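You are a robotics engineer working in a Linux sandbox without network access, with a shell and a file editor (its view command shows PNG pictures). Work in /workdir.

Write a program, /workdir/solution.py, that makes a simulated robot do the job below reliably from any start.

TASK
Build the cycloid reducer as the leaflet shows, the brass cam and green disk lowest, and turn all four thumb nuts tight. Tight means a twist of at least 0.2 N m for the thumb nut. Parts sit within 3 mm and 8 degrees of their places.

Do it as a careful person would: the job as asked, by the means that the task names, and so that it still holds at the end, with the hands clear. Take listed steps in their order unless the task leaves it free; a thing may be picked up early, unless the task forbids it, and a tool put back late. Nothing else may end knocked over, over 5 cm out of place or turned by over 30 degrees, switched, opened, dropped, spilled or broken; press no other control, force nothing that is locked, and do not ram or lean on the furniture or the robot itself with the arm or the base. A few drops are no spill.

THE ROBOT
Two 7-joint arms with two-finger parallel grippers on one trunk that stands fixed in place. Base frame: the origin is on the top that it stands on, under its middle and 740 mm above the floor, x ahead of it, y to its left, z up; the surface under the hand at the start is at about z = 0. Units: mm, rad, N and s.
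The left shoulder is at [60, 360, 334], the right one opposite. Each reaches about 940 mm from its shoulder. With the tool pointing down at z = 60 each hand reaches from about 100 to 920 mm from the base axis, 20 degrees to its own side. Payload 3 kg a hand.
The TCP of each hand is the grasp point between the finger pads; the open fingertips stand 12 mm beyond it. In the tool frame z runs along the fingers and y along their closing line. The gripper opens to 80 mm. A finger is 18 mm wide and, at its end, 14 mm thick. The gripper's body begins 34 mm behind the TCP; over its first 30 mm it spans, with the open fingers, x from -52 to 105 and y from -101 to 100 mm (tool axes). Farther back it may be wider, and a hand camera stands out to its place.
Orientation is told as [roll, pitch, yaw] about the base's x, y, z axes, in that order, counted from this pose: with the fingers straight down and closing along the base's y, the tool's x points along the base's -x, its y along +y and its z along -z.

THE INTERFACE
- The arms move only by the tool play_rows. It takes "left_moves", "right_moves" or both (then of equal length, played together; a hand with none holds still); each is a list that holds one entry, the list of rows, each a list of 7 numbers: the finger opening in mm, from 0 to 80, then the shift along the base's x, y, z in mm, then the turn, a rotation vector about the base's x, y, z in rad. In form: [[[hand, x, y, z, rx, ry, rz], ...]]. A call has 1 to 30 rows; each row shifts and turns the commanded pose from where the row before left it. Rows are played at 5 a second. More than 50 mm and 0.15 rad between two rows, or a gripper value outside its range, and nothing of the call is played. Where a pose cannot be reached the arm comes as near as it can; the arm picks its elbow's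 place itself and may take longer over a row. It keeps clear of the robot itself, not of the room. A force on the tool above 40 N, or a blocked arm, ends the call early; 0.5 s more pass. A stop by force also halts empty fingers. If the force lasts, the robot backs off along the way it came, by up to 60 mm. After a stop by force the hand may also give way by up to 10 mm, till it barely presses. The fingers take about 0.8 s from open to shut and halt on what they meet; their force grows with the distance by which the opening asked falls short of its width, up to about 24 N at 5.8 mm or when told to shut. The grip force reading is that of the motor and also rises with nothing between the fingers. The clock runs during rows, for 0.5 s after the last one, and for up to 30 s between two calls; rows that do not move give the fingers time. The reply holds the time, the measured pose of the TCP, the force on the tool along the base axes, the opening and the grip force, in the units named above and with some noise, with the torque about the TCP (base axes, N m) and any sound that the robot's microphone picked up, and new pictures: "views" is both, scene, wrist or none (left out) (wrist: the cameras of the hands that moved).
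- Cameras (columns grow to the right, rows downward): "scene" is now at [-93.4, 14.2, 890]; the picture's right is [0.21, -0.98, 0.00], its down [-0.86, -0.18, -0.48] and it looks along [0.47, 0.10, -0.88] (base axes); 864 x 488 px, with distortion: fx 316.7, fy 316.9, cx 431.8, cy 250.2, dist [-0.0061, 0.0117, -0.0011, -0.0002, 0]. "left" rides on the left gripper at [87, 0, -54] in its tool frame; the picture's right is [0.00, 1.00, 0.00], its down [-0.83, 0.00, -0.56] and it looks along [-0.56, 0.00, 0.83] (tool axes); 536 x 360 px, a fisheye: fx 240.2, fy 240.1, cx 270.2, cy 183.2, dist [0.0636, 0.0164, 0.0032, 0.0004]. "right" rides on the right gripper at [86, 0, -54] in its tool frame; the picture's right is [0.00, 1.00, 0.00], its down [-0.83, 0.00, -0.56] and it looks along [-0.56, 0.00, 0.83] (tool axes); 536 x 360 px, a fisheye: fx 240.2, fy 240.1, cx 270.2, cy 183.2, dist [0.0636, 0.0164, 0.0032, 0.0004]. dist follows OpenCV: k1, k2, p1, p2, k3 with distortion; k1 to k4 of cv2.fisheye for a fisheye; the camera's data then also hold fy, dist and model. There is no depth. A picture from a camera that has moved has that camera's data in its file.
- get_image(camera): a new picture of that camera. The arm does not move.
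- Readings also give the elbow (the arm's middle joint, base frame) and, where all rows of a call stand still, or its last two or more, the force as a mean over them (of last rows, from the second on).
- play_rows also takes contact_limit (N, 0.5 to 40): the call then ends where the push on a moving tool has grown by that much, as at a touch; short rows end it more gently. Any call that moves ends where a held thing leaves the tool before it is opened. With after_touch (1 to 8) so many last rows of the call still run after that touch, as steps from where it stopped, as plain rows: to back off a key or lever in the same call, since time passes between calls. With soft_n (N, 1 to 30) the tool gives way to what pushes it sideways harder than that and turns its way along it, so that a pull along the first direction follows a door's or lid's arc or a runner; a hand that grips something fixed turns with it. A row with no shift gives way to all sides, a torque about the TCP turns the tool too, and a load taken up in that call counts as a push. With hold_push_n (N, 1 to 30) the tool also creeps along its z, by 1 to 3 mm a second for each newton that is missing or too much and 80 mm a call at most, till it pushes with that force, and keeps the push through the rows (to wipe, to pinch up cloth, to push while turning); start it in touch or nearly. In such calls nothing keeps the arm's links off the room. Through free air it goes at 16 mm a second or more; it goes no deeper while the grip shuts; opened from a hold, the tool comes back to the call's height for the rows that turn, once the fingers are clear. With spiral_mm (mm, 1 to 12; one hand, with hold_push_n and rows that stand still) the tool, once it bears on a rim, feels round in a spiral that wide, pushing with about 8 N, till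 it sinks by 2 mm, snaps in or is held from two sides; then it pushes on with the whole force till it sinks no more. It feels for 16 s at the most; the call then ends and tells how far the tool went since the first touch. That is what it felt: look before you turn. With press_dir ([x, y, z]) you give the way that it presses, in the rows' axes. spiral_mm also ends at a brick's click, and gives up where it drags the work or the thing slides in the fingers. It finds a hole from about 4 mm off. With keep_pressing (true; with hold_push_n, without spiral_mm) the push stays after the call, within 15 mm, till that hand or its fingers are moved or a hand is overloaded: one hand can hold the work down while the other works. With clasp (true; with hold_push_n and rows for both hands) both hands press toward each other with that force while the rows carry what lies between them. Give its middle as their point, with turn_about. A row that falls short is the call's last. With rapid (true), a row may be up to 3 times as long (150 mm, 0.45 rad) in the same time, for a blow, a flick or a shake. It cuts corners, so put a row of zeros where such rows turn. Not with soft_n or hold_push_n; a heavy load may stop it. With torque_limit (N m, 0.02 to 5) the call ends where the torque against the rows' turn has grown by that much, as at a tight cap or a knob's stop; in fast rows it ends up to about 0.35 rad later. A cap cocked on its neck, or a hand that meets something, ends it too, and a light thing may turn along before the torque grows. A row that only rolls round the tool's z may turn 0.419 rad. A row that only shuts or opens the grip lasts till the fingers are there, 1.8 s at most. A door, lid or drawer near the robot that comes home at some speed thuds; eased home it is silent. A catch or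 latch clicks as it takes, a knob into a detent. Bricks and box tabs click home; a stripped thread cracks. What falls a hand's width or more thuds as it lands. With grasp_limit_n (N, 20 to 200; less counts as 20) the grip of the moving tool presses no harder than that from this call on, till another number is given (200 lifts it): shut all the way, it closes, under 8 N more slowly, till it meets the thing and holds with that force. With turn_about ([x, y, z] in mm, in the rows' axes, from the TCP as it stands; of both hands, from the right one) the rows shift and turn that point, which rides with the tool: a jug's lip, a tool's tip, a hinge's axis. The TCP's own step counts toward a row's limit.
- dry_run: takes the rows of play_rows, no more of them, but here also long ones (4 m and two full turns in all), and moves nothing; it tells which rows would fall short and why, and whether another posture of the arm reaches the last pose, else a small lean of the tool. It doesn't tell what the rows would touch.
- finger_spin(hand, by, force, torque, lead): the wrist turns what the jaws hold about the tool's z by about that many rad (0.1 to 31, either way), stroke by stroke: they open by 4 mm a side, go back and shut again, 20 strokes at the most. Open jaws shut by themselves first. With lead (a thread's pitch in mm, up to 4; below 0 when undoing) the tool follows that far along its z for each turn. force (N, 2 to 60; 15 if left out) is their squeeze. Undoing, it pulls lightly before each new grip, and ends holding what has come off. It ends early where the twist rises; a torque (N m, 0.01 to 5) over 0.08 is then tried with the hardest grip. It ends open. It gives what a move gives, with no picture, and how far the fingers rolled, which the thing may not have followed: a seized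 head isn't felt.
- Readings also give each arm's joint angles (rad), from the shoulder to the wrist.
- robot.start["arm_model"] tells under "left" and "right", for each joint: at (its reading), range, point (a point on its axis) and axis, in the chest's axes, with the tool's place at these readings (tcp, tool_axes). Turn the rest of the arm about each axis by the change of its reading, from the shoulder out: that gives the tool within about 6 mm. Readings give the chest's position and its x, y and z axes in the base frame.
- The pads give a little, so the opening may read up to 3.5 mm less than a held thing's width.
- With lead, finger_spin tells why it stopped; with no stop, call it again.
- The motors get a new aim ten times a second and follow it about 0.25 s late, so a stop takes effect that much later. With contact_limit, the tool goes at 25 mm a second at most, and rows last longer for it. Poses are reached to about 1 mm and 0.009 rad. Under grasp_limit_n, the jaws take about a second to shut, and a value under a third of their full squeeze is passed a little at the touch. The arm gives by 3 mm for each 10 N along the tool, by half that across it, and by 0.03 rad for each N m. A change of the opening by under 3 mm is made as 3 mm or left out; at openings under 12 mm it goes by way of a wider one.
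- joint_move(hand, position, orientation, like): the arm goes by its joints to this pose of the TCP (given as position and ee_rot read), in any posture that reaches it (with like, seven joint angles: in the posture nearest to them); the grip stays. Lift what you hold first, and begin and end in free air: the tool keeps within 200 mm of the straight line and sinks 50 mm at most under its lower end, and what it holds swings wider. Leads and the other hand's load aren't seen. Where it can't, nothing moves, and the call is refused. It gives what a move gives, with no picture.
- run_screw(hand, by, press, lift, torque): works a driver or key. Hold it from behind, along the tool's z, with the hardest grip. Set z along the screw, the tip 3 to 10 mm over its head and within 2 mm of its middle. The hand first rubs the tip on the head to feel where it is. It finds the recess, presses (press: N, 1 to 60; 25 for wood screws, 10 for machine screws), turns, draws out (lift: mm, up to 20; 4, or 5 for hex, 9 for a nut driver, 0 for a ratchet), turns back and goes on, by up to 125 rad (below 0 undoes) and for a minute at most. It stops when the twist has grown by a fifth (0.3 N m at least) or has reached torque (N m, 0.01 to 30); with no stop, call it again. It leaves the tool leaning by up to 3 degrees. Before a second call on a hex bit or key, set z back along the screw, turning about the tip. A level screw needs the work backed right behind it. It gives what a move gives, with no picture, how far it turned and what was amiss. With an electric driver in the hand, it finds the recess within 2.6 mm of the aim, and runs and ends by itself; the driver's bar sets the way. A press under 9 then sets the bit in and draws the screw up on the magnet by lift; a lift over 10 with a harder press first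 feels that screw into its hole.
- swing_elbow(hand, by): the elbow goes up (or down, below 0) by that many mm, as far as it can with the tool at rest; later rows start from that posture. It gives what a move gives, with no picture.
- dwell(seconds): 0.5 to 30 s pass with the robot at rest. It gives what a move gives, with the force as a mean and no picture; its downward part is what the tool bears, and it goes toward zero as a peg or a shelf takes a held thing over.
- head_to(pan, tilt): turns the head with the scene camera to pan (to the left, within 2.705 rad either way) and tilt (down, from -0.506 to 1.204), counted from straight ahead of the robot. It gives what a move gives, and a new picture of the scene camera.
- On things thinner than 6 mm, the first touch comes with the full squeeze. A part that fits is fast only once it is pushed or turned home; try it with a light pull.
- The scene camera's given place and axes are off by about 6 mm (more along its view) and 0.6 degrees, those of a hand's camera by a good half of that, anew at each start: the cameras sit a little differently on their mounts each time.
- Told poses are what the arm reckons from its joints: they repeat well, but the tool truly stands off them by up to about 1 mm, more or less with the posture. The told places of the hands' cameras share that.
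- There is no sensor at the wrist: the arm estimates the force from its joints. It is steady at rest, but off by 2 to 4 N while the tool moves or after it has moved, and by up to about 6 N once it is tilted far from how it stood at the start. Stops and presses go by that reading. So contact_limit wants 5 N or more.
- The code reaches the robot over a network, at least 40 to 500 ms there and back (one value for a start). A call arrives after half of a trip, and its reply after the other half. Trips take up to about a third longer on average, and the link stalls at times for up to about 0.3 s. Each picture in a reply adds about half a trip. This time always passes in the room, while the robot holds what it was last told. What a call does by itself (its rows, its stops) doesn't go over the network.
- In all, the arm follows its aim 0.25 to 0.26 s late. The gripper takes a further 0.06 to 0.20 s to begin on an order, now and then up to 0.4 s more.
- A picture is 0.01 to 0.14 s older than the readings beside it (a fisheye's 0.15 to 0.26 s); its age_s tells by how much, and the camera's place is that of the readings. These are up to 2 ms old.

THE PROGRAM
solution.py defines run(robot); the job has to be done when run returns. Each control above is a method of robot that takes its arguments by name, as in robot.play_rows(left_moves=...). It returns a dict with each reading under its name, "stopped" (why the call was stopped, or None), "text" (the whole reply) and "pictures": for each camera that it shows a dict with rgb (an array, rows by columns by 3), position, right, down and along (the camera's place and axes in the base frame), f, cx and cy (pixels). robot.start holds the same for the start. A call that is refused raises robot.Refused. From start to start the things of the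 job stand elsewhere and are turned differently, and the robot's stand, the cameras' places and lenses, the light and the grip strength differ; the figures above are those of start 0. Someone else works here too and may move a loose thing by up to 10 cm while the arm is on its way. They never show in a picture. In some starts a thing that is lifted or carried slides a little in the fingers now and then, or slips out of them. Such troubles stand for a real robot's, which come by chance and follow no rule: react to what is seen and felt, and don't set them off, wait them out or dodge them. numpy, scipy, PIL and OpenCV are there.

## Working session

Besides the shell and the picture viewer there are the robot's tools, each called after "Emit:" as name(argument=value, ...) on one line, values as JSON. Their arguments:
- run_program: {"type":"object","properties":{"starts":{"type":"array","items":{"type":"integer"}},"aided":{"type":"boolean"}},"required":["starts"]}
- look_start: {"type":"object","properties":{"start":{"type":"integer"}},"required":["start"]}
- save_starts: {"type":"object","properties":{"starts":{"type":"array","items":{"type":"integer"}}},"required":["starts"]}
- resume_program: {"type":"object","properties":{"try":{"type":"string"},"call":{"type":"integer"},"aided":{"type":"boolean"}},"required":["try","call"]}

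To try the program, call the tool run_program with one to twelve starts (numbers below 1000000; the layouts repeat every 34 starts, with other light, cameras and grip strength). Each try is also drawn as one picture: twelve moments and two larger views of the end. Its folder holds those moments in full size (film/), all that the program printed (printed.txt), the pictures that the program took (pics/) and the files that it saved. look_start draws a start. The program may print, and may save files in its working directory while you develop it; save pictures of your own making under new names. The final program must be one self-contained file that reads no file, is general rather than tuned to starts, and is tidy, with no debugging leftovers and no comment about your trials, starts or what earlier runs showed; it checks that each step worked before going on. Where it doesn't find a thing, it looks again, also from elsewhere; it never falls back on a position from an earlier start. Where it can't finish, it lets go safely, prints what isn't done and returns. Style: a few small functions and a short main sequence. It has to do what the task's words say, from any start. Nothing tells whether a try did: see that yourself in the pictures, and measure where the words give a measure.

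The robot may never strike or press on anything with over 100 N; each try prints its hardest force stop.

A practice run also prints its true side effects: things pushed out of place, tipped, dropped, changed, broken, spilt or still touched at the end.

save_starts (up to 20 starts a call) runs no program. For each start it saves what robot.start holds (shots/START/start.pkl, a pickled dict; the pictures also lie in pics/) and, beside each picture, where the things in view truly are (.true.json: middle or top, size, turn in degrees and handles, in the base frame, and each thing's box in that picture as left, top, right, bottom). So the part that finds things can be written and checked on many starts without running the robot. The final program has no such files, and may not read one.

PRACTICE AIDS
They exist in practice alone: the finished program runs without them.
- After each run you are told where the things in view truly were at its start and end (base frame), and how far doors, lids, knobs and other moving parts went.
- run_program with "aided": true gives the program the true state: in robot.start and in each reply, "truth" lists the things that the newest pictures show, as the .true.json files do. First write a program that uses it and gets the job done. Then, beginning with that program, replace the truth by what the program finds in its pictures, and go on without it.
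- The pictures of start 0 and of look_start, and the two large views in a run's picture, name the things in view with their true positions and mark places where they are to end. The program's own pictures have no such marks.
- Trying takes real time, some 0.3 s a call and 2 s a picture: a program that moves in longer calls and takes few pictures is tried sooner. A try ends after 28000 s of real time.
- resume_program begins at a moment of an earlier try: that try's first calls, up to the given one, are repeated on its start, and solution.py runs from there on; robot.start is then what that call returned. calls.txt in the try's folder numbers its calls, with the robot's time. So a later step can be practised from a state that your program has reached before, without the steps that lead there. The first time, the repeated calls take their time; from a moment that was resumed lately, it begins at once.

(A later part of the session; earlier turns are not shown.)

```bash
cd /workdir; cat dev/f.sh; dev/f.sh 051 104 | cut -c1-220 | tail -150
```

```text
#!/bin/bash
# f.sh RUN START -> filtered log
grep -v "pic \|confirm<discover" /workdir/runs/$1_start$2/log.txt | sed 's/  */ /g;s/l changed by as much as was asked; the commanded pose now lies on the row.s line, as far along as the tool got/TOUCH/;s/ol passed its limit at/HIT/;s/(the readings are from after the stop); the commanded pose is now the measured one//;s/2 (\w* hand): it sank and bears again.*/SANK/' | cut -c1-${W:-190}
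 reaches NO choose [ 308. -367.9 131.5] fall short: row 15, 16 (row 15: the arm would meet the robot's body; short by 14.0 mm and 0.0 rad; another posture of th l [ 343.6 34.4 50.1] F [-0.6 
 > put_aside tilt 0.00 call 823
 feel_to [ 1. -0.3 0.9 -0.2 -0.1 -0.1] l [ 354.7 49. 15.9] F [-2.2 -1.5 1.2] w 17.4 el 44 
 < install cpu 60
 > install ROLLER call 829
 joint_move left [0.799, 0.325, 0.017, 2.436, -0.037, 0.627, -0.035] None
 reaches NO choose [ 173.2 -317.8 22.5] fall short: row 11, 12, 13, 14 (row 11: the arm is stretched; short by 8.0 mm and 0.017 rad; no clear posture reaches th l [ 357.1 44.6 59.4] F [-2.1 
 reaches NO choose [ 172.4 -316.5 22.8] fall short: row 12, 13 (row 12: the arm would meet the robot's body; short by 22.0 mm and 0.0 rad; no clear posture reac l [ 357.1 44.6 59.4] F [-2.1 
 reaches NO choose [ 172.6 -317.2 22.8] fall short: row 15, 16 (row 15: the arm would meet the robot's body; short by 24.0 mm and 0.0 rad; no clear posture reac l [ 357.1 44.6 59.4] F [-2.1 
 reaches NO choose [ 172.5 -317.8 22.8] fall short: row 17, 18 (row 17: the arm would meet the robot's body; short by 35.0 mm and 0.0 rad; no clear posture reac l [ 357.1 44.6 59.4] F [-2.1 
 reaches NO choose [ 175.4 -315.9 22.8] fall short: row 14, 15 (row 14: the arm would meet the robot's body; short by 11.0 mm and 0.0 rad; no clear posture reac l [ 357.1 44.6 59.4] F [-2.1 
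 reaches NO choose [ 175.6 -317.8 22.8] fall short: row 16, 17 (row 16: the arm would meet the robot's body; short by 22.0 mm and 0.0 rad; no clear posture reac l [ 357.1 44.6 59.4] F [-2.1 
 reaches NO choose [ 177.3 -320.7 22.8] fall short: row 18, 19 (row 18: the arm would meet the robot's body; short by 27.0 mm and 0.0 rad; no clear posture reac l [ 357.1 44.6 59.4] F [-2.1 
 reaches NO choose [ 176.8 -314.9 21.8] fall short: row 12, 13 (row 12: the arm would meet the robot's body; short by 66.0 mm and 0.0 rad; no clear posture reac l [ 357.1 44.6 59.4] F [-2.1 
 reaches NO choose [ 167.3 -290.5 22.8] fall short: row 14, 15 (row 14: the arm would meet the robot's body; short by 13.0 mm and 0.0 rad; no clear posture reac l [ 357.1 44.6 59.4] F [-2.1 
 reaches NO choose [ 172.6 -290.3 22.8] fall short: row 16, 17 (row 16: the arm would meet the robot's body; short by 4.0 mm and 0.0 rad; no clear posture reach l [ 357.1 44.6 59.4] F [-2.1 
 reaches NO choose [ 159.4 -292.9 22.8] fall short: row 13, 14 (row 13: the arm would meet the robot's body; short by 25.0 mm and 0.0 rad; no clear posture reac l [ 357.1 44.6 59.4] F [-2.1 
 reaches NO choose [ 177.4 -290.8 21.8] fall short: row 15, 16 (row 15: the arm would meet the robot's body; short by 51.0 mm and 0.0 rad; no clear posture reac l [ 357.1 44.6 59.4] F [-2.1 
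 reaches NO choose [ 172.1 -290.1 21.8] fall short: row 14, 15 (row 14: the arm would meet the robot's body; short by 65.0 mm and 0.0 rad; no clear posture reac l [ 357.1 44.6 59.4] F [-2.1 
 reaches NO choose [ 166.7 -290.4 21.8] fall short: row 12, 13 (row 12: the arm would meet the robot's body; short by 67.0 mm and 0.0 rad; no clear posture reac l [ 357.1 44.6 59.4] F [-2.1 
 reaches NO choose [ 181.4 -342.8 22.7] fall short: row 16, 17 (row 16: the arm would meet the robot's body; short by 11.0 mm and 0.0 rad; no clear posture reac l [ 357.1 44.6 59.4] F [-2.1 
 reaches NO choose [ 184.8 -340.5 22.8] fall short: row 11, 12 (row 11: the arm would meet the robot's body; short by 15.0 mm and 0.0 rad; no clear posture reac l [ 357.1 44.6 59.4] F [-2.1 
 reaches NO choose [ 180. -342.8 22.8] fall short: row 12, 13 (row 12: the arm would meet the robot's body; short by 21.0 mm and 0.0 rad; no clear posture reac l [ 357.1 44.6 59.4] F [-2.1 -
 reaches NO choose [ 174.9 -344.1 22.8] fall short: row 13, 14 (row 13: the arm would meet the robot's body; short by 27.0 mm and 0.0 rad; no clear posture reac l [ 357.1 44.6 59.4] F [-2.1 
 reaches NO choose [ 189.1 -337.3 22.8] fall short: row 10, 11 (row 10: the arm would meet the robot's body; short by 4.0 mm and 0.0 rad; no clear posture reach l [ 357.1 44.6 59.4] F [-2.1 
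 reaches NO choose [ 169.6 -344.3 22.8] fall short: row 15, 16 (row 15: the arm would meet the robot's body; short by 38.0 mm and 0.0 rad; no clear posture reac l [ 357.1 44.6 59.4] F [-2.1 
 reaches NO choose [ 189.1 -337.6 21.8] fall short: row 10, 11 (row 10: the arm would meet the robot's body; short by 65.0 mm and 0.0 rad; no clear posture reac l [ 357.1 44.6 59.4] F [-2.1 
 reaches NO choose [ 192.7 -333.7 21.8] fall short: row 10, 11 (row 10: the arm would meet the robot's body; short by 46.0 mm and 0.0 rad; no clear posture reac l [ 357.1 44.6 59.4] F [-2.1 
 reaches NO choose [ 184.8 -340.8 21.8] fall short: row 12, 13 (row 12: the arm would meet the robot's body; short by 67.0 mm and 0.0 rad; no clear posture reac l [ 357.1 44.6 59.4] F [-2.1 
 reaches NO choose [ 195.2 -329.5 21. ] fall short: row 11, 12 (row 11: the arm would meet the robot's body; short by 87.0 mm and 0.0 rad; no clear posture reac l [ 357.1 44.6 59.4] F [-2.1 
 joint_move left [0.003, -0.33, -0.003, 1.833, 0.0, 1.639, -0.007] None
!! Trying again: the roller cannot be reached from here.
 > install ROLLER call 856
 reaches NO choose [ 173.2 -317.8 22.5] fall short: row 21, 22, 23, 24 (row 21: the arm is stretched; short by 9.0 mm and 0.017 rad; no clear posture reaches th l [ 500.9 359.6 560.9] F [-1.
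 reaches NO choose [ 172.4 -316.5 22.8] fall short: row 22, 23 (row 22: the arm would meet the robot's body; short by 22.0 mm and 0.0 rad; no clear posture reac l [ 500.9 359.6 560.9] F [-1.
 reaches NO choose [ 172.6 -317.2 22.8] fall short: row 22, 23 (row 22: the arm would meet the robot's body; short by 25.0 mm and 0.0 rad; no clear posture reac l [ 500.9 359.6 560.9] F [-1.
 reaches NO choose [ 172.5 -317.8 22.8] fall short: row 23, 24 (row 23: the arm would meet the robot's body; short by 37.0 mm and 0.0 rad; no clear posture reac l [ 500.9 359.6 560.9] F [-1.
 reaches NO choose [ 175.4 -315.9 22.8] fall short: row 23, 24 (row 23: the arm would meet the robot's body; short by 14.0 mm and 0.0 rad; no clear posture reac l [ 500.9 359.6 560.9] F [-1.
 reaches NO choose [ 175.6 -317.8 22.8] fall short: row 22, 23 (row 22: the arm would meet the robot's body; short by 24.0 mm and 0.0 rad; no clear posture reac l [ 500.9 359.6 560.9] F [-1.
 reaches NO choose [ 177.3 -320.7 22.8] fall short: row 23, 24 (row 23: the arm would meet the robot's body; short by 30.0 mm and 0.0 rad; no clear posture reac l [ 500.9 359.6 560.9] F [-1.
 reaches NO choose [ 176.8 -314.9 21.8] fall short: row 22, 23 (row 22: the arm would meet the robot's body; short by 66.0 mm and 0.0 rad; no clear posture reac l [ 500.9 359.6 560.9] F [-1.
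 reaches NO choose [ 167.3 -290.5 22.8] fall short: row 22, 23 (row 22: the arm would meet the robot's body; short by 14.0 mm and 0.0 rad; no clear posture reac l [ 500.9 359.6 560.9] F [-1.
 reaches NO choose [ 172.6 -290.3 22.8] fall short: row 22, 23 (row 22: the arm would meet the robot's body; short by 6.0 mm and 0.0 rad; no clear posture reach l [ 500.9 359.6 560.9] F [-1.
 reaches NO choose [ 159.4 -292.9 22.8] fall short: row 22, 23 (row 22: the arm would meet the robot's body; short by 27.0 mm and 0.0 rad; no clear posture reac l [ 500.9 359.6 560.9] F [-1.
 reaches NO choose [ 177.4 -290.8 21.8] fall short: row 22, 23 (row 22: the arm would meet the robot's body; short by 52.0 mm and 0.0 rad; no clear posture reac l [ 500.9 359.6 560.9] F [-1.
 reaches NO choose [ 172.1 -290.1 21.8] fall short: row 22, 23 (row 22: the arm would meet the robot's body; short by 65.0 mm and 0.0 rad; no clear posture reac l [ 500.9 359.6 560.9] F [-1.
 reaches NO choose [ 166.7 -290.4 21.8] fall short: row 22, 23 (row 22: the arm would meet the robot's body; short by 66.0 mm and 0.0 rad; no clear posture reac l [ 500.9 359.6 560.9] F [-1.
 reaches NO choose [ 181.4 -342.8 22.7] fall short: row 23, 24 (row 23: the arm would meet the robot's body; short by 11.0 mm and 0.0 rad; no clear posture reac l [ 500.9 359.6 560.9] F [-1.
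 reaches NO choose [ 184.8 -340.5 22.8] fall short: row 22, 23 (row 22: the arm would meet the robot's body; short by 17.0 mm and 0.0 rad; no clear posture reac l [ 500.9 359.6 560.9] F [-1.
 reaches NO choose [ 180. -342.8 22.8] fall short: row 23, 24 (row 23: the arm would meet the robot's body; short by 24.0 mm and 0.0 rad; no clear posture reac l [ 500.9 359.6 560.9] F [-1.1
 reaches NO choose [ 174.9 -344.1 22.8] fall short: row 23, 24 (row 23: the arm would meet the robot's body; short by 28.0 mm and 0.0 rad; no clear posture reac l [ 500.9 359.6 560.9] F [-1.
 reaches NO choose [ 189.1 -337.3 22.8] fall short: row 23, 24 (row 23: the arm would meet the robot's body; short by 6.0 mm and 0.0 rad; no clear posture reach l [ 500.9 359.6 560.9] F [-1.
 reaches NO choose [ 169.6 -344.3 22.8] fall short: row 23, 24 (row 23: the arm would meet the robot's body; short by 41.0 mm and 0.0 rad; no clear posture reac l [ 500.9 359.6 560.9] F [-1.
 reaches NO choose [ 189.1 -337.6 21.8] fall short: row 23, 24 (row 23: the arm would meet the robot's body; short by 66.0 mm and 0.0 rad; no clear posture reac l [ 500.9 359.6 560.9] F [-1.
 reaches NO choose [ 192.7 -333.7 21.8] fall short: row 22, 23 (row 22: the arm would meet the robot's body; short by 51.0 mm and 0.0 rad; no clear posture reac l [ 500.9 359.6 560.9] F [-1.
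 reaches NO choose [ 184.8 -340.8 21.8] fall short: row 23, 24 (row 23: the arm would meet the robot's body; short by 67.0 mm and 0.0 rad; no clear posture reac l [ 500.9 359.6 560.9] F [-1.
 reaches NO choose [ 195.2 -329.5 21. ] fall short: row 24, 25 (row 24: the arm would meet the robot's body; short by 86.0 mm and 0.0 rad; no clear posture reac l [ 500.9 359.6 560.9] F [-1.
 REFUSED joint_move it found no way there; nothing moved
 > grasp left cover [ 320. 90.5 0. ] tilt 0.00 grip [0] polar [374.2 -54.3 15.6 -41.4 14.3 0.9] call 889
 feel_to [-0.1 0.6 1.3 0.1 -0.1 0.1] l [ 275.2 54.3 51.1] F [-0.8 -2.2 -0.2] w 24.2 el 54 
 fit confirm<close_in cover 0.97 [-0.3 -0.1 -0. 0. -0. 0. ] at [321.9 91.9 -0. ]
 fit confirm<close_in cover 0.98 [ 0.1 0. -0.1 0. -0. 0. ] at [321.8 91.8 -0.1]
 feel_to [ 0.5 0.3 0.9 0.1 -0. 0.2] l [ 280.7 58. 26.4] F [-0.5 -1.1 1. ] w 24.2 el 64 
 feel_to [ 0.6 0.5 0.9 0.1 -0.1 0.1] l [ 280.8 58.2 16.4] F [-0.8 0.1 -0.6] w 24.2 el 69 
 grip l [ 280.8 58.3 16.4] F [-1.9 0.5 3.2] w 17.4 el 69 
 fit inspect cover 0.93 [ 1.4 -0.1 -0.4 0.1 -0.1 0.1] at [ 45.7 0.1 29.2]
 feel_to [ 8.5 -1.4 5.5 0.1 -0.4 -0.4] l [ 267.5 -377.9 79.7] F [ 9.9 -2. 3. ] w 17.6 el 35 
 feel_to [ 8.5 -1.4 5.3 0.1 -0.4 -0.4] l [ 267.5 -377.9 79.5] F [ 9.3 -1.3 3.4] w 17.6 el 35 
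 move FAILED <rake l [ 280.5 -412.4 147.6] F [-2.6 -0.4 -0.3] w 17.4 el 24 [1.108, 1.026, 0.276, 1.007, -0.101, 1.023, 1.326]
!! Trying again: the left hand did not get to its place.
 > install ROLLER call 906
 > put_aside tilt 0.00 call 906
 move FAILED <follow l [ 343.3 -168.9 193.9] F [-2.2 -0.4 1.4] w 0.0 el 37 stopped in row 10 (left hand): the held thing left the tool; the commanded pose is now the measured one [0.712, 0.3
!! Trying again: the part slipped out of the fingers.
 > install ROLLER call 909
 joint_move left [1.051, 0.347, 0.031, 1.96, -0.017, 0.894, 0.316] None
 joint_move left [1.028, -0.023, 0.29, 2.539, 0.009, 0.621, 0.017] None
 joint_move left [1.166, 0.164, 0.0, 2.286, 0.005, 0.691, -1.726] None
 joint_move left [0.843, 0.342, 0.024, 2.018, -0.012, 0.785, 0.035] None
 joint_move left [0.717, 0.539, 0.038, 1.698, -0.026, 0.906, -1.674] None
 fit confirm<notice bearing 0.54 [ 0. 0.8 -0. 0. -0. 0. ] at [ 431.9 -363.9 0. ]
 fit confirm<notice nut 0.28 [-0.8 0.6 -0. -0. 0. -1.4] at [ 411.4 -300.6 -0. ]
 joint_move left [1.229, 0.634, 0.049, 1.539, -0.038, 0.977, -1.667] None
 joint_move left [1.012, 0.602, 0.0, 1.716, -0.01, 0.623, 0.035] None
 joint_move left [0.876, 0.798, 0.038, 1.328, -0.002, 0.815, -1.693] None
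 joint_move left [0.937, 0.031, -0.281, 2.47, 0.017, 0.639, 0.016] None
 reaches NO travel [ 102.9 -150.3 181.7] fall short: row 6, 7, 8, 9, 10, 11, 12, 13, 14, 15 (row 6: the arm would meet the other arm; short by 10.0 mm and 0.122 l [ 26.2 -113.8 192.8] F [-1.
 swing left [-0.127, 0.171, 1.541, 2.592, -0.349, 0.37, -1.503] None
 joint_move left [0.368, -0.005, 1.112, 2.602, 0.101, 0.347, -1.827] None
 joint_move left [0.367, -0.005, 1.112, 2.602, 0.099, 0.347, -1.826] None
 reaches NO travel [ 319.6 -409.9 163.6] fall short: row 8, 9, 10, 11, 12, 13, 14 (row 8: the arm would meet the other arm; short by 100.0 mm and 0.052 rad; anot l [ 105.6 -114.2 177.3] F [-
 joint_move left [0.367, -0.005, 1.112, 2.602, 0.099, 0.347, -1.826] None
 joint_move left [-0.145, -0.34, 0.112, 1.84, 0.038, 1.635, -0.037] None
 joint_move left [0.002, -0.339, -0.002, 1.84, 0.0, 1.635, 0.0] None
 joint_move right [-0.457, -0.126, -0.182, 2.658, -0.08, 0.805, -1.695] None
 joint_move right [-0.564, -0.124, -0.073, 2.658, -0.061, 0.803, -1.709] None
 joint_move right [1.319, -0.155, 0.162, 2.726, 0.042, 0.571, -1.789] None
 joint_move right [1.412, -0.154, 0.066, 2.726, 0.014, 0.571, -1.77] None
 joint_move right [0.007, -0.337, -0.007, 1.841, -0.002, 1.634, -0.002] None
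 joint_move left [1.391, -0.162, 0.087, 2.672, -0.033, 0.827, -1.745] None
 joint_move left [0.005, -0.335, -0.003, 1.845, 0.0, 1.634, 0.003] None
 joint_move right [-0.312, 0.04, -0.162, 2.494, 0.012, 0.609, -1.744] None
 joint_move right [-0.312, 0.04, -0.162, 2.494, 0.012, 0.609, -1.744] None
 fit confirm<notice bearing 0.54 [-0. -0.1 -0. -0. 0. -0. ] at [ 431.8 -364. 0. ]
 joint_move right [0.817, 0.492, 0.178, 1.813, -0.112, 0.852, -1.62] None
 joint_move right [0.923, 0.487, 0.061, 1.815, -0.038, 0.848, -1.667] None
 joint_move right [0.92, 0.492, -0.003, 1.805, 0.0, 0.841, 0.017] None
 joint_move right [-1.197, -0.171, -0.792, 2.751, -0.244, 1.129, -1.588] None
 joint_move right [-1.669, -0.131, -0.304, 2.754, -0.162, 1.117, -1.66] None
 joint_move right [-1.909, -0.126, -0.058, 2.754, -0.131, 1.112, -1.688] None
 reaches NO travel [ 100.4 180.1 169.3] fall short: row 21 (row 21: the arm would meet the other arm; short by 44.0 mm and 0.087 rad; no clear posture reaches t r [ 23.5 -549.7 180.5] F [ 0.
 reaches NO travel [ 30. 177.4 182.9] fall short: row 21, 22 (row 21: the arm would meet the other arm; short by 60.0 mm and 0.105 rad; no clear posture reach r [ 23.5 -549.7 180.5] F [ 0.9 
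 joint_move right [-1.293, -0.012, 0.311, 2.557, 0.002, 0.595, -1.74] None
 joint_move right [-0.88, -0.213, 0.058, 2.791, 0.021, 0.562, 0.002] None
 joint_move right [-1.302, -0.25, -0.065, 2.827, -0.026, 0.564, -1.756] None
 joint_move right [-1.168, -0.309, 0.005, 2.805, -0.002, 0.845, 0.023] None
 joint_move right [0.859, 0.824, 0.326, 1.351, -0.293, 0.808, -1.531] None
 joint_move right [1.093, 0.796, 0.007, 1.356, 0.024, 0.791, -1.693] None
 joint_move right [1.204, 0.6, -0.012, 1.737, 0.005, 0.613, 0.019] None
 REFUSED joint_move it found no way there; nothing moved
 joint_move left [-0.356, -0.176, -0.075, 2.775, -0.147, 1.136, -1.698] None
 joint_move left [-0.005, -0.335, 0.005, 1.84, -0.003, 1.639, 0.0] None
 swing right [-1.73, -0.34, -0.162, 2.909, -0.089, 0.569, -1.733] None
 joint_move right [-0.613, -0.389, 0.468, 1.838, 0.175, 1.653, -0.161] None
 joint_move right [-0.15, -0.339, 0.117, 1.841, 0.04, 1.635, -0.037] None
 joint_move right [0.0, -0.337, 0.0, 1.841, 0.002, 1.635, 0.0] None
 reaches NO choose [ 171.6 -318.1 22.5] fall short: row 21, 22, 23 (row 21: the arm is stretched; short by 18.0 mm and 0.017 rad; no clear posture reaches the l l [ 499.5 360.4 559.8] F [-1.
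 reaches NO choose [ 173.4 -315.4 22.8] fall short: row 22, 23 (row 22: the arm would meet the robot's body; short by 20.0 mm and 0.0 rad; no clear posture reac l [ 499.5 360.4 559.8] F [-1.
 reaches NO choose [ 174. -317.2 22.8] fall short: row 22, 23 (row 22: the arm would meet the robot's body; short by 22.0 mm and 0.0 rad; no clear posture reac l [ 499.5 360.4 559.8] F [-1.9
 reaches NO choose [ 173.8 -319. 22.8] fall short: row 23, 24 (row 23: the arm would meet the robot's body; short by 35.0 mm and 0.0 rad; no clear posture reac l [ 499.5 360.4 559.8] F [-1.9
 reaches NO choose [ 170.9 -317.1 22.8] fall short: row 22, 23 (row 22: the arm would meet the robot's body; short by 22.0 mm and 0.0 rad; no clear posture reac l [ 499.5 360.4 559.8] F [-1.
 reaches NO choose [ 171. -317.8 22.8] fall short: row 22, 23 (row 22: the arm would meet the robot's body; short by 35.0 mm and 0.0 rad; no clear posture reac l [ 499.5 360.4 559.8] F [-1.9
 reaches NO choose [ 175.6 -321. 22.8] fall short: row 23, 24 (row 23: the arm would meet the robot's body; short by 53.0 mm and 0.0 rad; no clear posture reac l [ 499.5 360.4 559.8] F [-1.9
 reaches NO choose [ 175.2 -315.2 21.8] fall short: row 22, 23 (row 22: the arm would meet the robot's body; short by 67.0 mm and 0.0 rad; no clear posture reac l [ 499.5 360.4 559.8] F [-1.
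 reaches NO choose [ 165.7 -290.8 22.8] fall short: row 22, 23 (row 22: the arm would meet the robot's body; short by 18.0 mm and 0.0 rad; no clear posture reac l [ 499.5 360.4 559.8] F [-1.
 reaches NO choose [ 171. -290.6 22.8] fall short: row 23, 24 (row 23: the arm would meet the robot's body; short by 10.0 mm and 0.0 rad; no clear posture reac l [ 499.5 360.4 559.8] F [-1.9
 reaches NO choose [ 160.5 -292. 22.8] fall short: row 22, 23 (row 22: the arm would meet the robot's body; short by 22.0 mm and 0.0 rad; no clear posture reac l [ 499.5 360.4 559.8] F [-1.9
 reaches NO choose [ 175.8 -291.1 21.8] fall short: row 22, 23 (row 22: the arm would meet the robot's body; short by 60.0 mm and 0.0 rad; no clear posture reac l [ 499.5 360.4 559.8] F [-1.
 reaches NO choose [ 170.5 -290.4 21.8] fall short: row 22, 23 (row 22: the arm would meet the robot's body; short by 67.0 mm and 0.0 rad; no clear posture reac l [ 499.5 360.4 559.8] F [-1.
 reaches NO choose [ 165.1 -290.7 21.8] fall short: row 22, 23 (row 22: the arm would meet the robot's body; short by 69.0 mm and 0.0 rad; no clear posture reac l [ 499.5 360.4 559.8] F [-1.
 reaches NO choose [ 179.8 -343.1 22.7] fall short: row 23, 24 (row 23: the arm would meet the robot's body; short by 14.0 mm and 0.0 rad; no clear posture reac l [ 499.5 360.4 559.8] F [-1.
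 reaches NO choose [ 185.5 -339.3 22.8] fall short: row 23, 24 (row 23: the arm would meet the robot's body; short by 18.0 mm and 0.0 rad; no clear posture reac l [ 499.5 360.4 559.8] F [-1.
 reaches NO choose [ 180.9 -342. 22.8] fall short: row 22, 23 (row 22: the arm would meet the robot's body; short by 22.0 mm and 0.0 rad; no clear posture reac l [ 499.5 360.4 559.8] F [-1.9
 reaches NO choose [ 175.9 -343.8 22.8] fall short: row 23, 24 (row 23: the arm would meet the robot's body; short by 30.0 mm and 0.0 rad; no clear posture reac l [ 499.5 360.4 559.8] F [-1.
 reaches NO choose [ 170.7 -344.6 22.8] fall short: row 23, 24 (row 23: the arm would meet the robot's body; short by 37.0 mm and 0.0 rad; no clear posture reac l [ 499.5 360.4 559.8] F [-1.
 reaches NO choose [ 168.4 -344.7 22.8] fall short: row 23, 24 (row 23: the arm would meet the robot's body; short by 45.0 mm and 0.0 rad; no clear posture reac l [ 499.5 360.4 559.8] F [-1.
 reaches NO choose [ 191.4 -333.6 22.4] fall short: row 22, 23 (row 22: the arm would meet the robot's body; short by 17.0 mm and 0.0 rad; no clear posture reac l [ 499.5 360.4 559.8] F [-1.
 reaches NO choose [ 187.5 -337.9 21.8] fall short: row 23, 24 (row 23: the arm would meet the robot's body; short by 66.0 mm and 0.0 rad; no clear posture reac l [ 499.5 360.4 559.8] F [-1.
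 reaches NO choose [ 192.4 -332.1 21. ] fall short: row 23, 24 (row 23: the arm would meet the robot's body; short by 86.0 mm and 0.0 rad; no clear posture reac l [ 499.5 360.4 559.8] F [-1.
!! Not done: the roller cannot be reached. Still to fit: roller, brass cam, green disk, steel cam, yellow disk, flange, bearing, cover, nut, nut, nut, nut. No nut is tight yet.
```

View /workdir/runs/051_start104/film.png

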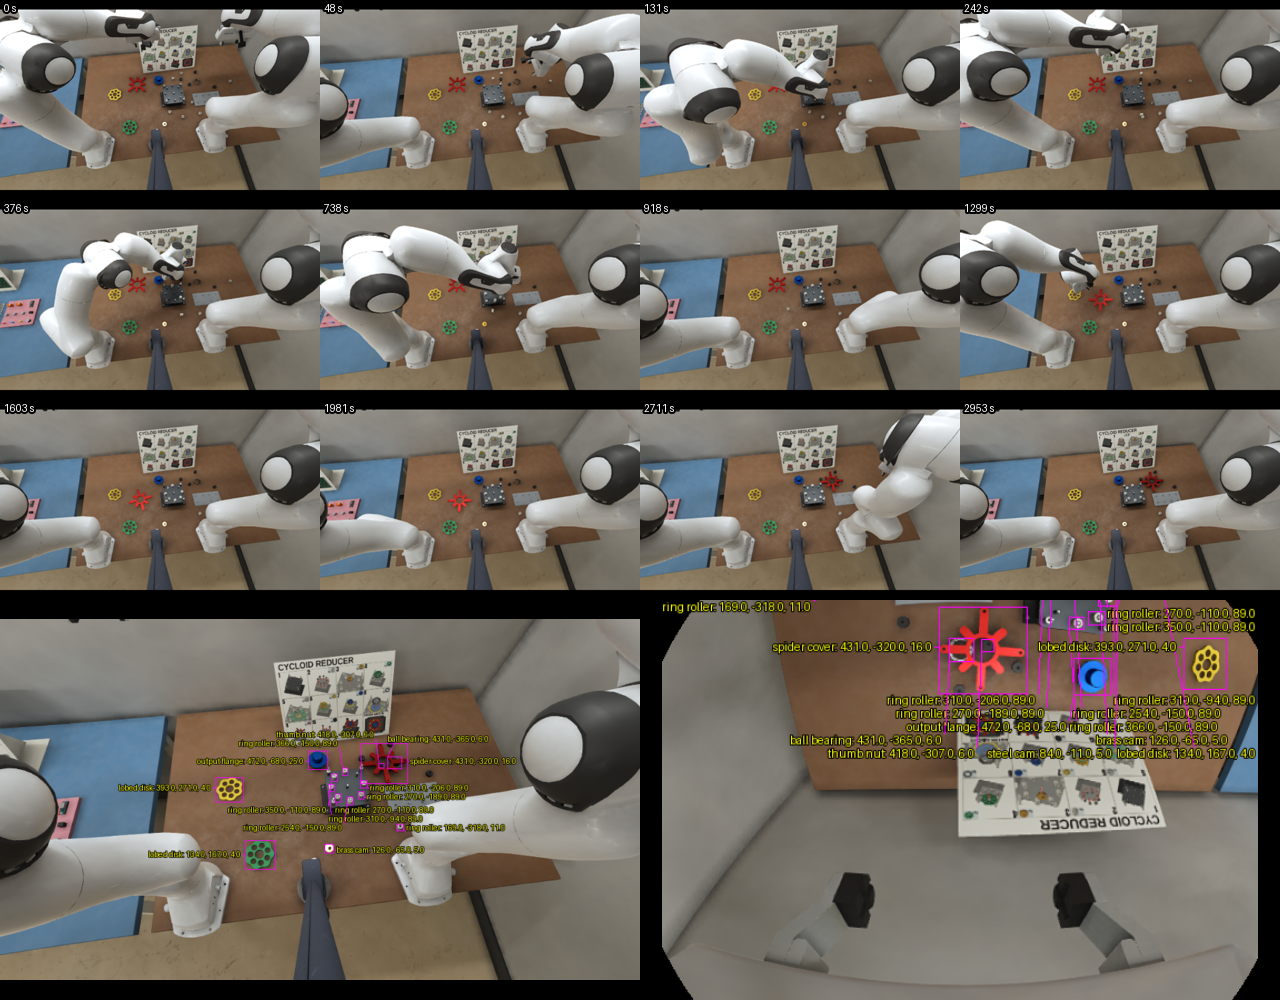

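```bash
cd /workdir; dev/f.sh 051 104 | grep -v "reaches NO choose\|joint_move" | cut -c1-200 | sed -n '/install ROLLER call [3-9][0-9][0-9]/,$p' | tail -n +60 | head -130
```

```text
 grip l [ 243.3 36.3 20.4] F [-1.6 -1. 1.9] w 17.4 el 30 
 fit inspect roller 0.86 [ 1.5 0.5 -0.2 -0. -0. 0. ] at [-1.1 -0.2 20.6]
 fit inspect roller 0.89 [ 0.8 0.2 -0.4 0.3 -0.2 -0. ] at [-1.8 0. 21. ]
 fit true_seat BASE 0.72 [-0.9 1.4 0.5 0. 0.1 -0.2] at [ 309.5 -148.1 0.1]
 feel_to [ 0.2 -1.2 1.6 -0.1 -0.1 -0.1] l [ 269.8 -108. 102.8] F [-1.4 -4.6 2.7] w 17.4 el 1 
 best_of check_seat roller [0]/9
 fit check_seat roller 0.87 [ 0.3 -0.1 -0. 0.5 -0.6 0. ] at [ 270.2 -108.8 78.1]
 > install ROLLER call 428
!! Trying again: the roller cannot be reached from here.
 > install ROLLER call 454
 > grasp left cover [ 461.4 102.3 0. ] tilt 0.00 grip [0] polar [525.7 -30.1 16.6 68.7 -11.5 26.2] call 486
 feel_to [-0.3 0.5 -0.2 -0.1 0. 0.3] l [ 525.8 94.9 48.4] F [-1.5 -0.7 1.3] w 24.2 el 29 
 fit confirm<close_in cover 0.98 [-0.3 -0.5 0. 0. -0.1 0. ] at [ 460.8 102.2 0. ]
 fit confirm<close_in cover 0.97 [ 0.1 -0.1 -0. 0. -0.1 -0. ] at [ 460.9 102. 0. ]
 feel_to [-0.5 0.1 0.2 -0.1 0.2 0.3] l [ 513.5 96.2 27. ] F [-1.6 -0.2 2.8] w 24.2 el 30 
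 feel_to [-0.6 0.1 0.1 -0.1 0.2 0.3] l [ 513.4 96.2 16.9] F [-2.1 -0.2 3. ] w 24.2 el 30 
 grip l [ 513.4 96.2 17.1] F [-1.6 0.1 3.5] w 17.4 el 31 
 fit inspect cover 0.99 [-0.2 0.1 -0.4 0.1 -0.2 -0. ] at [38.2 -0.2 40.7]
 feel_to [ 6.5 0.4 2.3 -0. -0.2 -0.1] l [ 266.8 -376.5 77.1] F [ 8.9 -1.8 1.7] w 17.4 el 37 
 feel_to [ 6.5 1.4 0.5 0. -0.7 0.2] l [ 266.8 -375.5 75.3] F [ 18.1 2. 2.8] w 17.4 el 36 
 move FAILED <rake l [ 273.6 -411. 142.3] F [-2.2 -0.5 -0.9] w 17.4 el 21 [1.049, 1.133, 0.354, 0.848, 0.077, 1.176, 1.187]
!! Trying again: the left hand did not get to its place.
 > install ROLLER call 503
 > put_aside tilt 0.00 call 503
 feel_to [ 0.2 -0.5 3.4 -0. 0.2 0.2] l [ 353.9 48.8 19.2] F [-1.1 -1. 0.1] w 17.2 el 48 TOUCH
 > install ROLLER call 509
!! Trying again: the roller cannot be reached from here.
 > install ROLLER call 536
 > grasp left cover [ 320. 90.5 0. ] tilt 0.00 grip [0] polar [382.7 -38. 15.6 -57.7 -14. 3.1] call 569
 fit confirm<notice cover 0.35 [-0. -1.5 0. -0. 0. -0.1] at [ 325.1 87.5 0. ]
 feel_to [ 0.2 0.1 0.3 0. 0.2 -0.1] l [ 370. 127.6 50.1] F [-1.8 0.8 2.1] w 24.2 el 17 
 fit confirm<close_in cover 0.97 [-0.5 -0.1 -0. -0. 0.1 -0.2] at [328.2 84.8 -0. ]
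 fit confirm<close_in cover 0.98 [-0.4 -0.2 -0.1 -0. 0.1 0.1] at [328. 84.4 -0.1]
 feel_to [ 0.1 -0.2 0.3 0.2 0.1 0.1] l [ 369.9 118.2 25.5] F [-0.4 0.1 -0.2] w 24.2 el 18 
 feel_to [-0.4 -0.4 0.8 0.2 0.1 0.1] l [ 369.4 118. 16. ] F [-2.2 -1.1 1.3] w 24.2 el 17 
 grip l [ 369.4 118.1 16.1] F [-2.3 -0.6 1.9] w 17.4 el 17 
 fit inspect cover 0.96 [-1.5 -0. 0.3 0.1 0.1 0. ] at [-49.1 -0. 29. ]
 feel_to [ 9.3 0.2 4. -0.1 -0.6 0. ] l [ 271.6 -376.2 78.2] F [15.9 -1.7 0.3] w 17.6 el 19 
 feel_to [ 2.4 0.6 -0.9 -0.2 -0.4 -0.1] l [ 264.7 -375.8 73.3] F [16.6 -1.5 0.4] w 17.6 el 15 
 move FAILED <rake l [ 273.3 -409.9 141.2] F [-2.8 0. -0.3] w 17.4 el 13 [1.182, 1.0, 0.154, 1.049, 0.023, 0.997, -1.852]
!! Trying again: the left hand did not get to its place.
 > install ROLLER call 587
 > put_aside tilt 0.00 call 587
 feel_to [ 0.4 -0.9 3.4 0.4 0.4 -0.1] l [ 366.2 59.4 18.2] F [-0.4 -0.6 1.8] w 17.2 el 16 TOUCH
 > install ROLLER call 593
!! Trying again: the roller cannot be reached from here.
 > install ROLLER call 622
 > grasp left cover [ 320. 90.5 0. ] tilt 0.00 grip [0] polar [427. -44.4 16.5 56. -5.5 28.1] call 658
 fit confirm<notice cover 0.20 [ 1.3 -0.1 -0. 0. 0. 0.1] at [324.3 87.4 -0. ]
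!! Trying again: the cover is not quite where it was.
 > install ROLLER call 661
!! Trying again: the roller cannot be reached from here.
 > install ROLLER call 689
 > grasp left cover [ 328.5 84.6 0. ] tilt 0.00 grip [0] polar [399.5 -53.2 16.5 -25.2 27. 9.7] call 723
 feel_to [ 0.4 0.1 -0.5 0.2 -0.3 -0.1] l [ 293.2 31.1 48. ] F [-0.1 -0.5 -1.2] w 23.5 el 79 
 fit confirm<close_in cover 0.99 [-0.4 0.2 0. 0. -0. -0. ] at [ 329.3 85.8 0. ]
 fit confirm<close_in cover 0.95 [ 0.1 -0. -0. 0. -0. -0. ] at [ 329.2 85.8 0. ]
 feel_to [ 0.4 -0.2 -0.7 0.3 -0.3 -0.1] l [ 300.1 41. 26. ] F [-1. -0.6 1.8] w 23.5 el 86 
 feel_to [ 0.9 -0. -0.5 0.3 -0.3 -0.1] l [ 300.6 41.2 16.2] F [-1.2 -2.4 0. ] w 23.5 el 90 
 grip l [ 300.6 41.2 16.3] F [-1.3 -2.2 0.2] w 17.6 el 90 
 fit inspect cover 0.99 [ 1.5 0.6 -0.4 -0. -0.4 0.3] at [37. -0.2 39.5]
 feel_to [ 18.2 -13.1 18.5 -0.3 -0.6 0.9] l [ 262.7 -397. 109.7] F [ 1.4 0. 2. ] w 17.6 el 47 TOUCH
 feel_to [21. 3.3 3. -0.7 -0.8 2.2] l [ 265.5 -380.6 94.2] F [19.4 -3.4 2.1] w 17.6 el 53 
 move FAILED <rake l [ 267.9 -414.8 160. ] F [-2.5 0.1 0.3] w 17.6 el 38 [0.997, 1.035, 0.438, 1.028, -0.045, 1.023, 1.082]
!! Trying again: the left hand did not get to its place.
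 > install ROLLER call 740
 > put_aside tilt 0.00 call 740
 feel_to [ 0.5 0.3 0.9 -0. 0.2 0.1] l [ 339.9 43. 16.2] F [-0.7 -0.9 3. ] w 17.6 el 2 
 > install ROLLER call 747
!! Trying again: the roller cannot be reached from here.
 > install ROLLER call 775
 > grasp left cover [ 320. 90.5 0. ] tilt 0.00 grip [0] polar [425.1 -48.7 15.6 25.9 4.7 13.5] call 810
 feel_to [ 0.8 -0.1 0.5 -0. -0. -0.1] l [ 344.7 33.9 50.3] F [-1.9 -3. 0.5] w 23.8 el 45 
 fit confirm<close_in cover 0.96 [-0.4 -0. -0. 0. -0. -0. ] at [321.5 90.1 -0. ]
 fit confirm<close_in cover 0.96 [ 0.2 0. -0.1 0. -0. 0. ] at [321.6 90. -0.1]
 feel_to [ 0.2 -0.6 1. 0. 0.1 0. ] l [ 341.7 39.4 26.5] F [-1. -2.1 0.7] w 23.8 el 49 
 feel_to [ 0.1 -0.4 0.3 0. 0.1 0. ] l [ 341.6 39.6 15.8] F [-2.1 -1.7 0.5] w 23.8 el 51 
 grip l [ 341.7 39.6 15.8] F [-2.1 -1.8 2.1] w 17.4 el 51 
 fit inspect cover 0.94 [ 1.1 0. -0.5 0.1 -0.2 0.1] at [47.5 -0. 28.9]
 > put_aside tilt 0.00 call 823
 feel_to [ 1. -0.3 0.9 -0.2 -0.1 -0.1] l [ 354.7 49. 15.9] F [-2.2 -1.5 1.2] w 17.4 el 44 
 < install cpu 60
 > install ROLLER call 829
!! Trying again: the roller cannot be reached from here.
 > install ROLLER call 856
 > grasp left cover [ 320. 90.5 0. ] tilt 0.00 grip [0] polar [374.2 -54.3 15.6 -41.4 14.3 0.9] call 889
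 feel_to [-0.1 0.6 1.3 0.1 -0.1 0.1] l [ 275.2 54.3 51.1] F [-0.8 -2.2 -0.2] w 24.2 el 54 
 fit confirm<close_in cover 0.97 [-0.3 -0.1 -0. 0. -0. 0. ] at [321.9 91.9 -0. ]
 fit confirm<close_in cover 0.98 [ 0.1 0. -0.1 0. -0. 0. ] at [321.8 91.8 -0.1]
 feel_to [ 0.5 0.3 0.9 0.1 -0. 0.2] l [ 280.7 58. 26.4] F [-0.5 -1.1 1. ] w 24.2 el 64 
 feel_to [ 0.6 0.5 0.9 0.1 -0.1 0.1] l [ 280.8 58.2 16.4] F [-0.8 0.1 -0.6] w 24.2 el 69 
 grip l [ 280.8 58.3 16.4] F [-1.9 0.5 3.2] w 17.4 el 69 
 fit inspect cover 0.93 [ 1.4 -0.1 -0.4 0.1 -0.1 0.1] at [ 45.7 0.1 29.2]
 feel_to [ 8.5 -1.4 5.5 0.1 -0.4 -0.4] l [ 267.5 -377.9 79.7] F [ 9.9 -2. 3. ] w 17.6 el 35 
 feel_to [ 8.5 -1.4 5.3 0.1 -0.4 -0.4] l [ 267.5 -377.9 79.5] F [ 9.3 -1.3 3.4] w 17.6 el 35 
 move FAILED <rake l [ 280.5 -412.4 147.6] F [-2.6 -0.4 -0.3] w 17.4 el 24 [1.108, 1.026, 0.276, 1.007, -0.101, 1.023, 1.326]
!! Trying again: the left hand did not get to its place.
 > install ROLLER call 906
 > put_aside tilt 0.00 call 906
 move FAILED <follow l [ 343.3 -168.9 193.9] F [-2.2 -0.4 1.4] w 0.0 el 37 stopped in row 10 (left hand): the held thing left the tool; the commanded pose is now the measured one [0.712, 0.3
!! Trying again: the part slipped out of the fingers.
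 > install ROLLER call 909
 fit confirm<notice bearing 0.54 [ 0. 0.8 -0. 0. -0. 0. ] at [ 431.9 -363.9 0. ]
 fit confirm<notice nut 0.28 [-0.8 0.6 -0. -0. 0. -1.4] at [ 411.4 -300.6 -0. ]
 reaches NO travel [ 102.9 -150.3 181.7] fall short: row 6, 7, 8, 9, 10, 11, 12, 13, 14, 15 (row 6: the arm would meet the other arm; short by 10.0 mm and 0.122 l [ 26.2 -113.8 192.8] F [-1.
 swing left [-0.127, 0.171, 1.541, 2.592, -0.349, 0.37, -1.503] None
 reaches NO travel [ 319.6 -409.9 163.6] fall short: row 8, 9, 10, 11, 12, 13, 14 (row 8: the arm would meet the other arm; short by 100.0 mm and 0.052 rad; anot l [ 105.6 -114.2 177.3] F [-
 fit confirm<notice bearing 0.54 [-0. -0.1 -0. -0. 0. -0. ] at [ 431.8 -364. 0. ]
 reaches NO travel [ 100.4 180.1 169.3] fall short: row 21 (row 21: the arm would meet the other arm; short by 44.0 mm and 0.087 rad; no clear posture reaches t r [ 23.5 -549.7 180.5] F [ 0.
 reaches NO travel [ 30. 177.4 182.9] fall short: row 21, 22 (row 21: the arm would meet the other arm; short by 60.0 mm and 0.105 rad; no clear posture reach r [ 23.5 -549.7 180.5] F [ 0.9 
 swing right [-1.73, -0.34, -0.162, 2.909, -0.089, 0.569, -1.733] None
!! Not done: the roller cannot be reached. Still to fit: roller, brass cam, green disk, steel cam, yellow disk, flange, bearing, cover, nut, nut, nut, nut. No nut is tight yet.
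```

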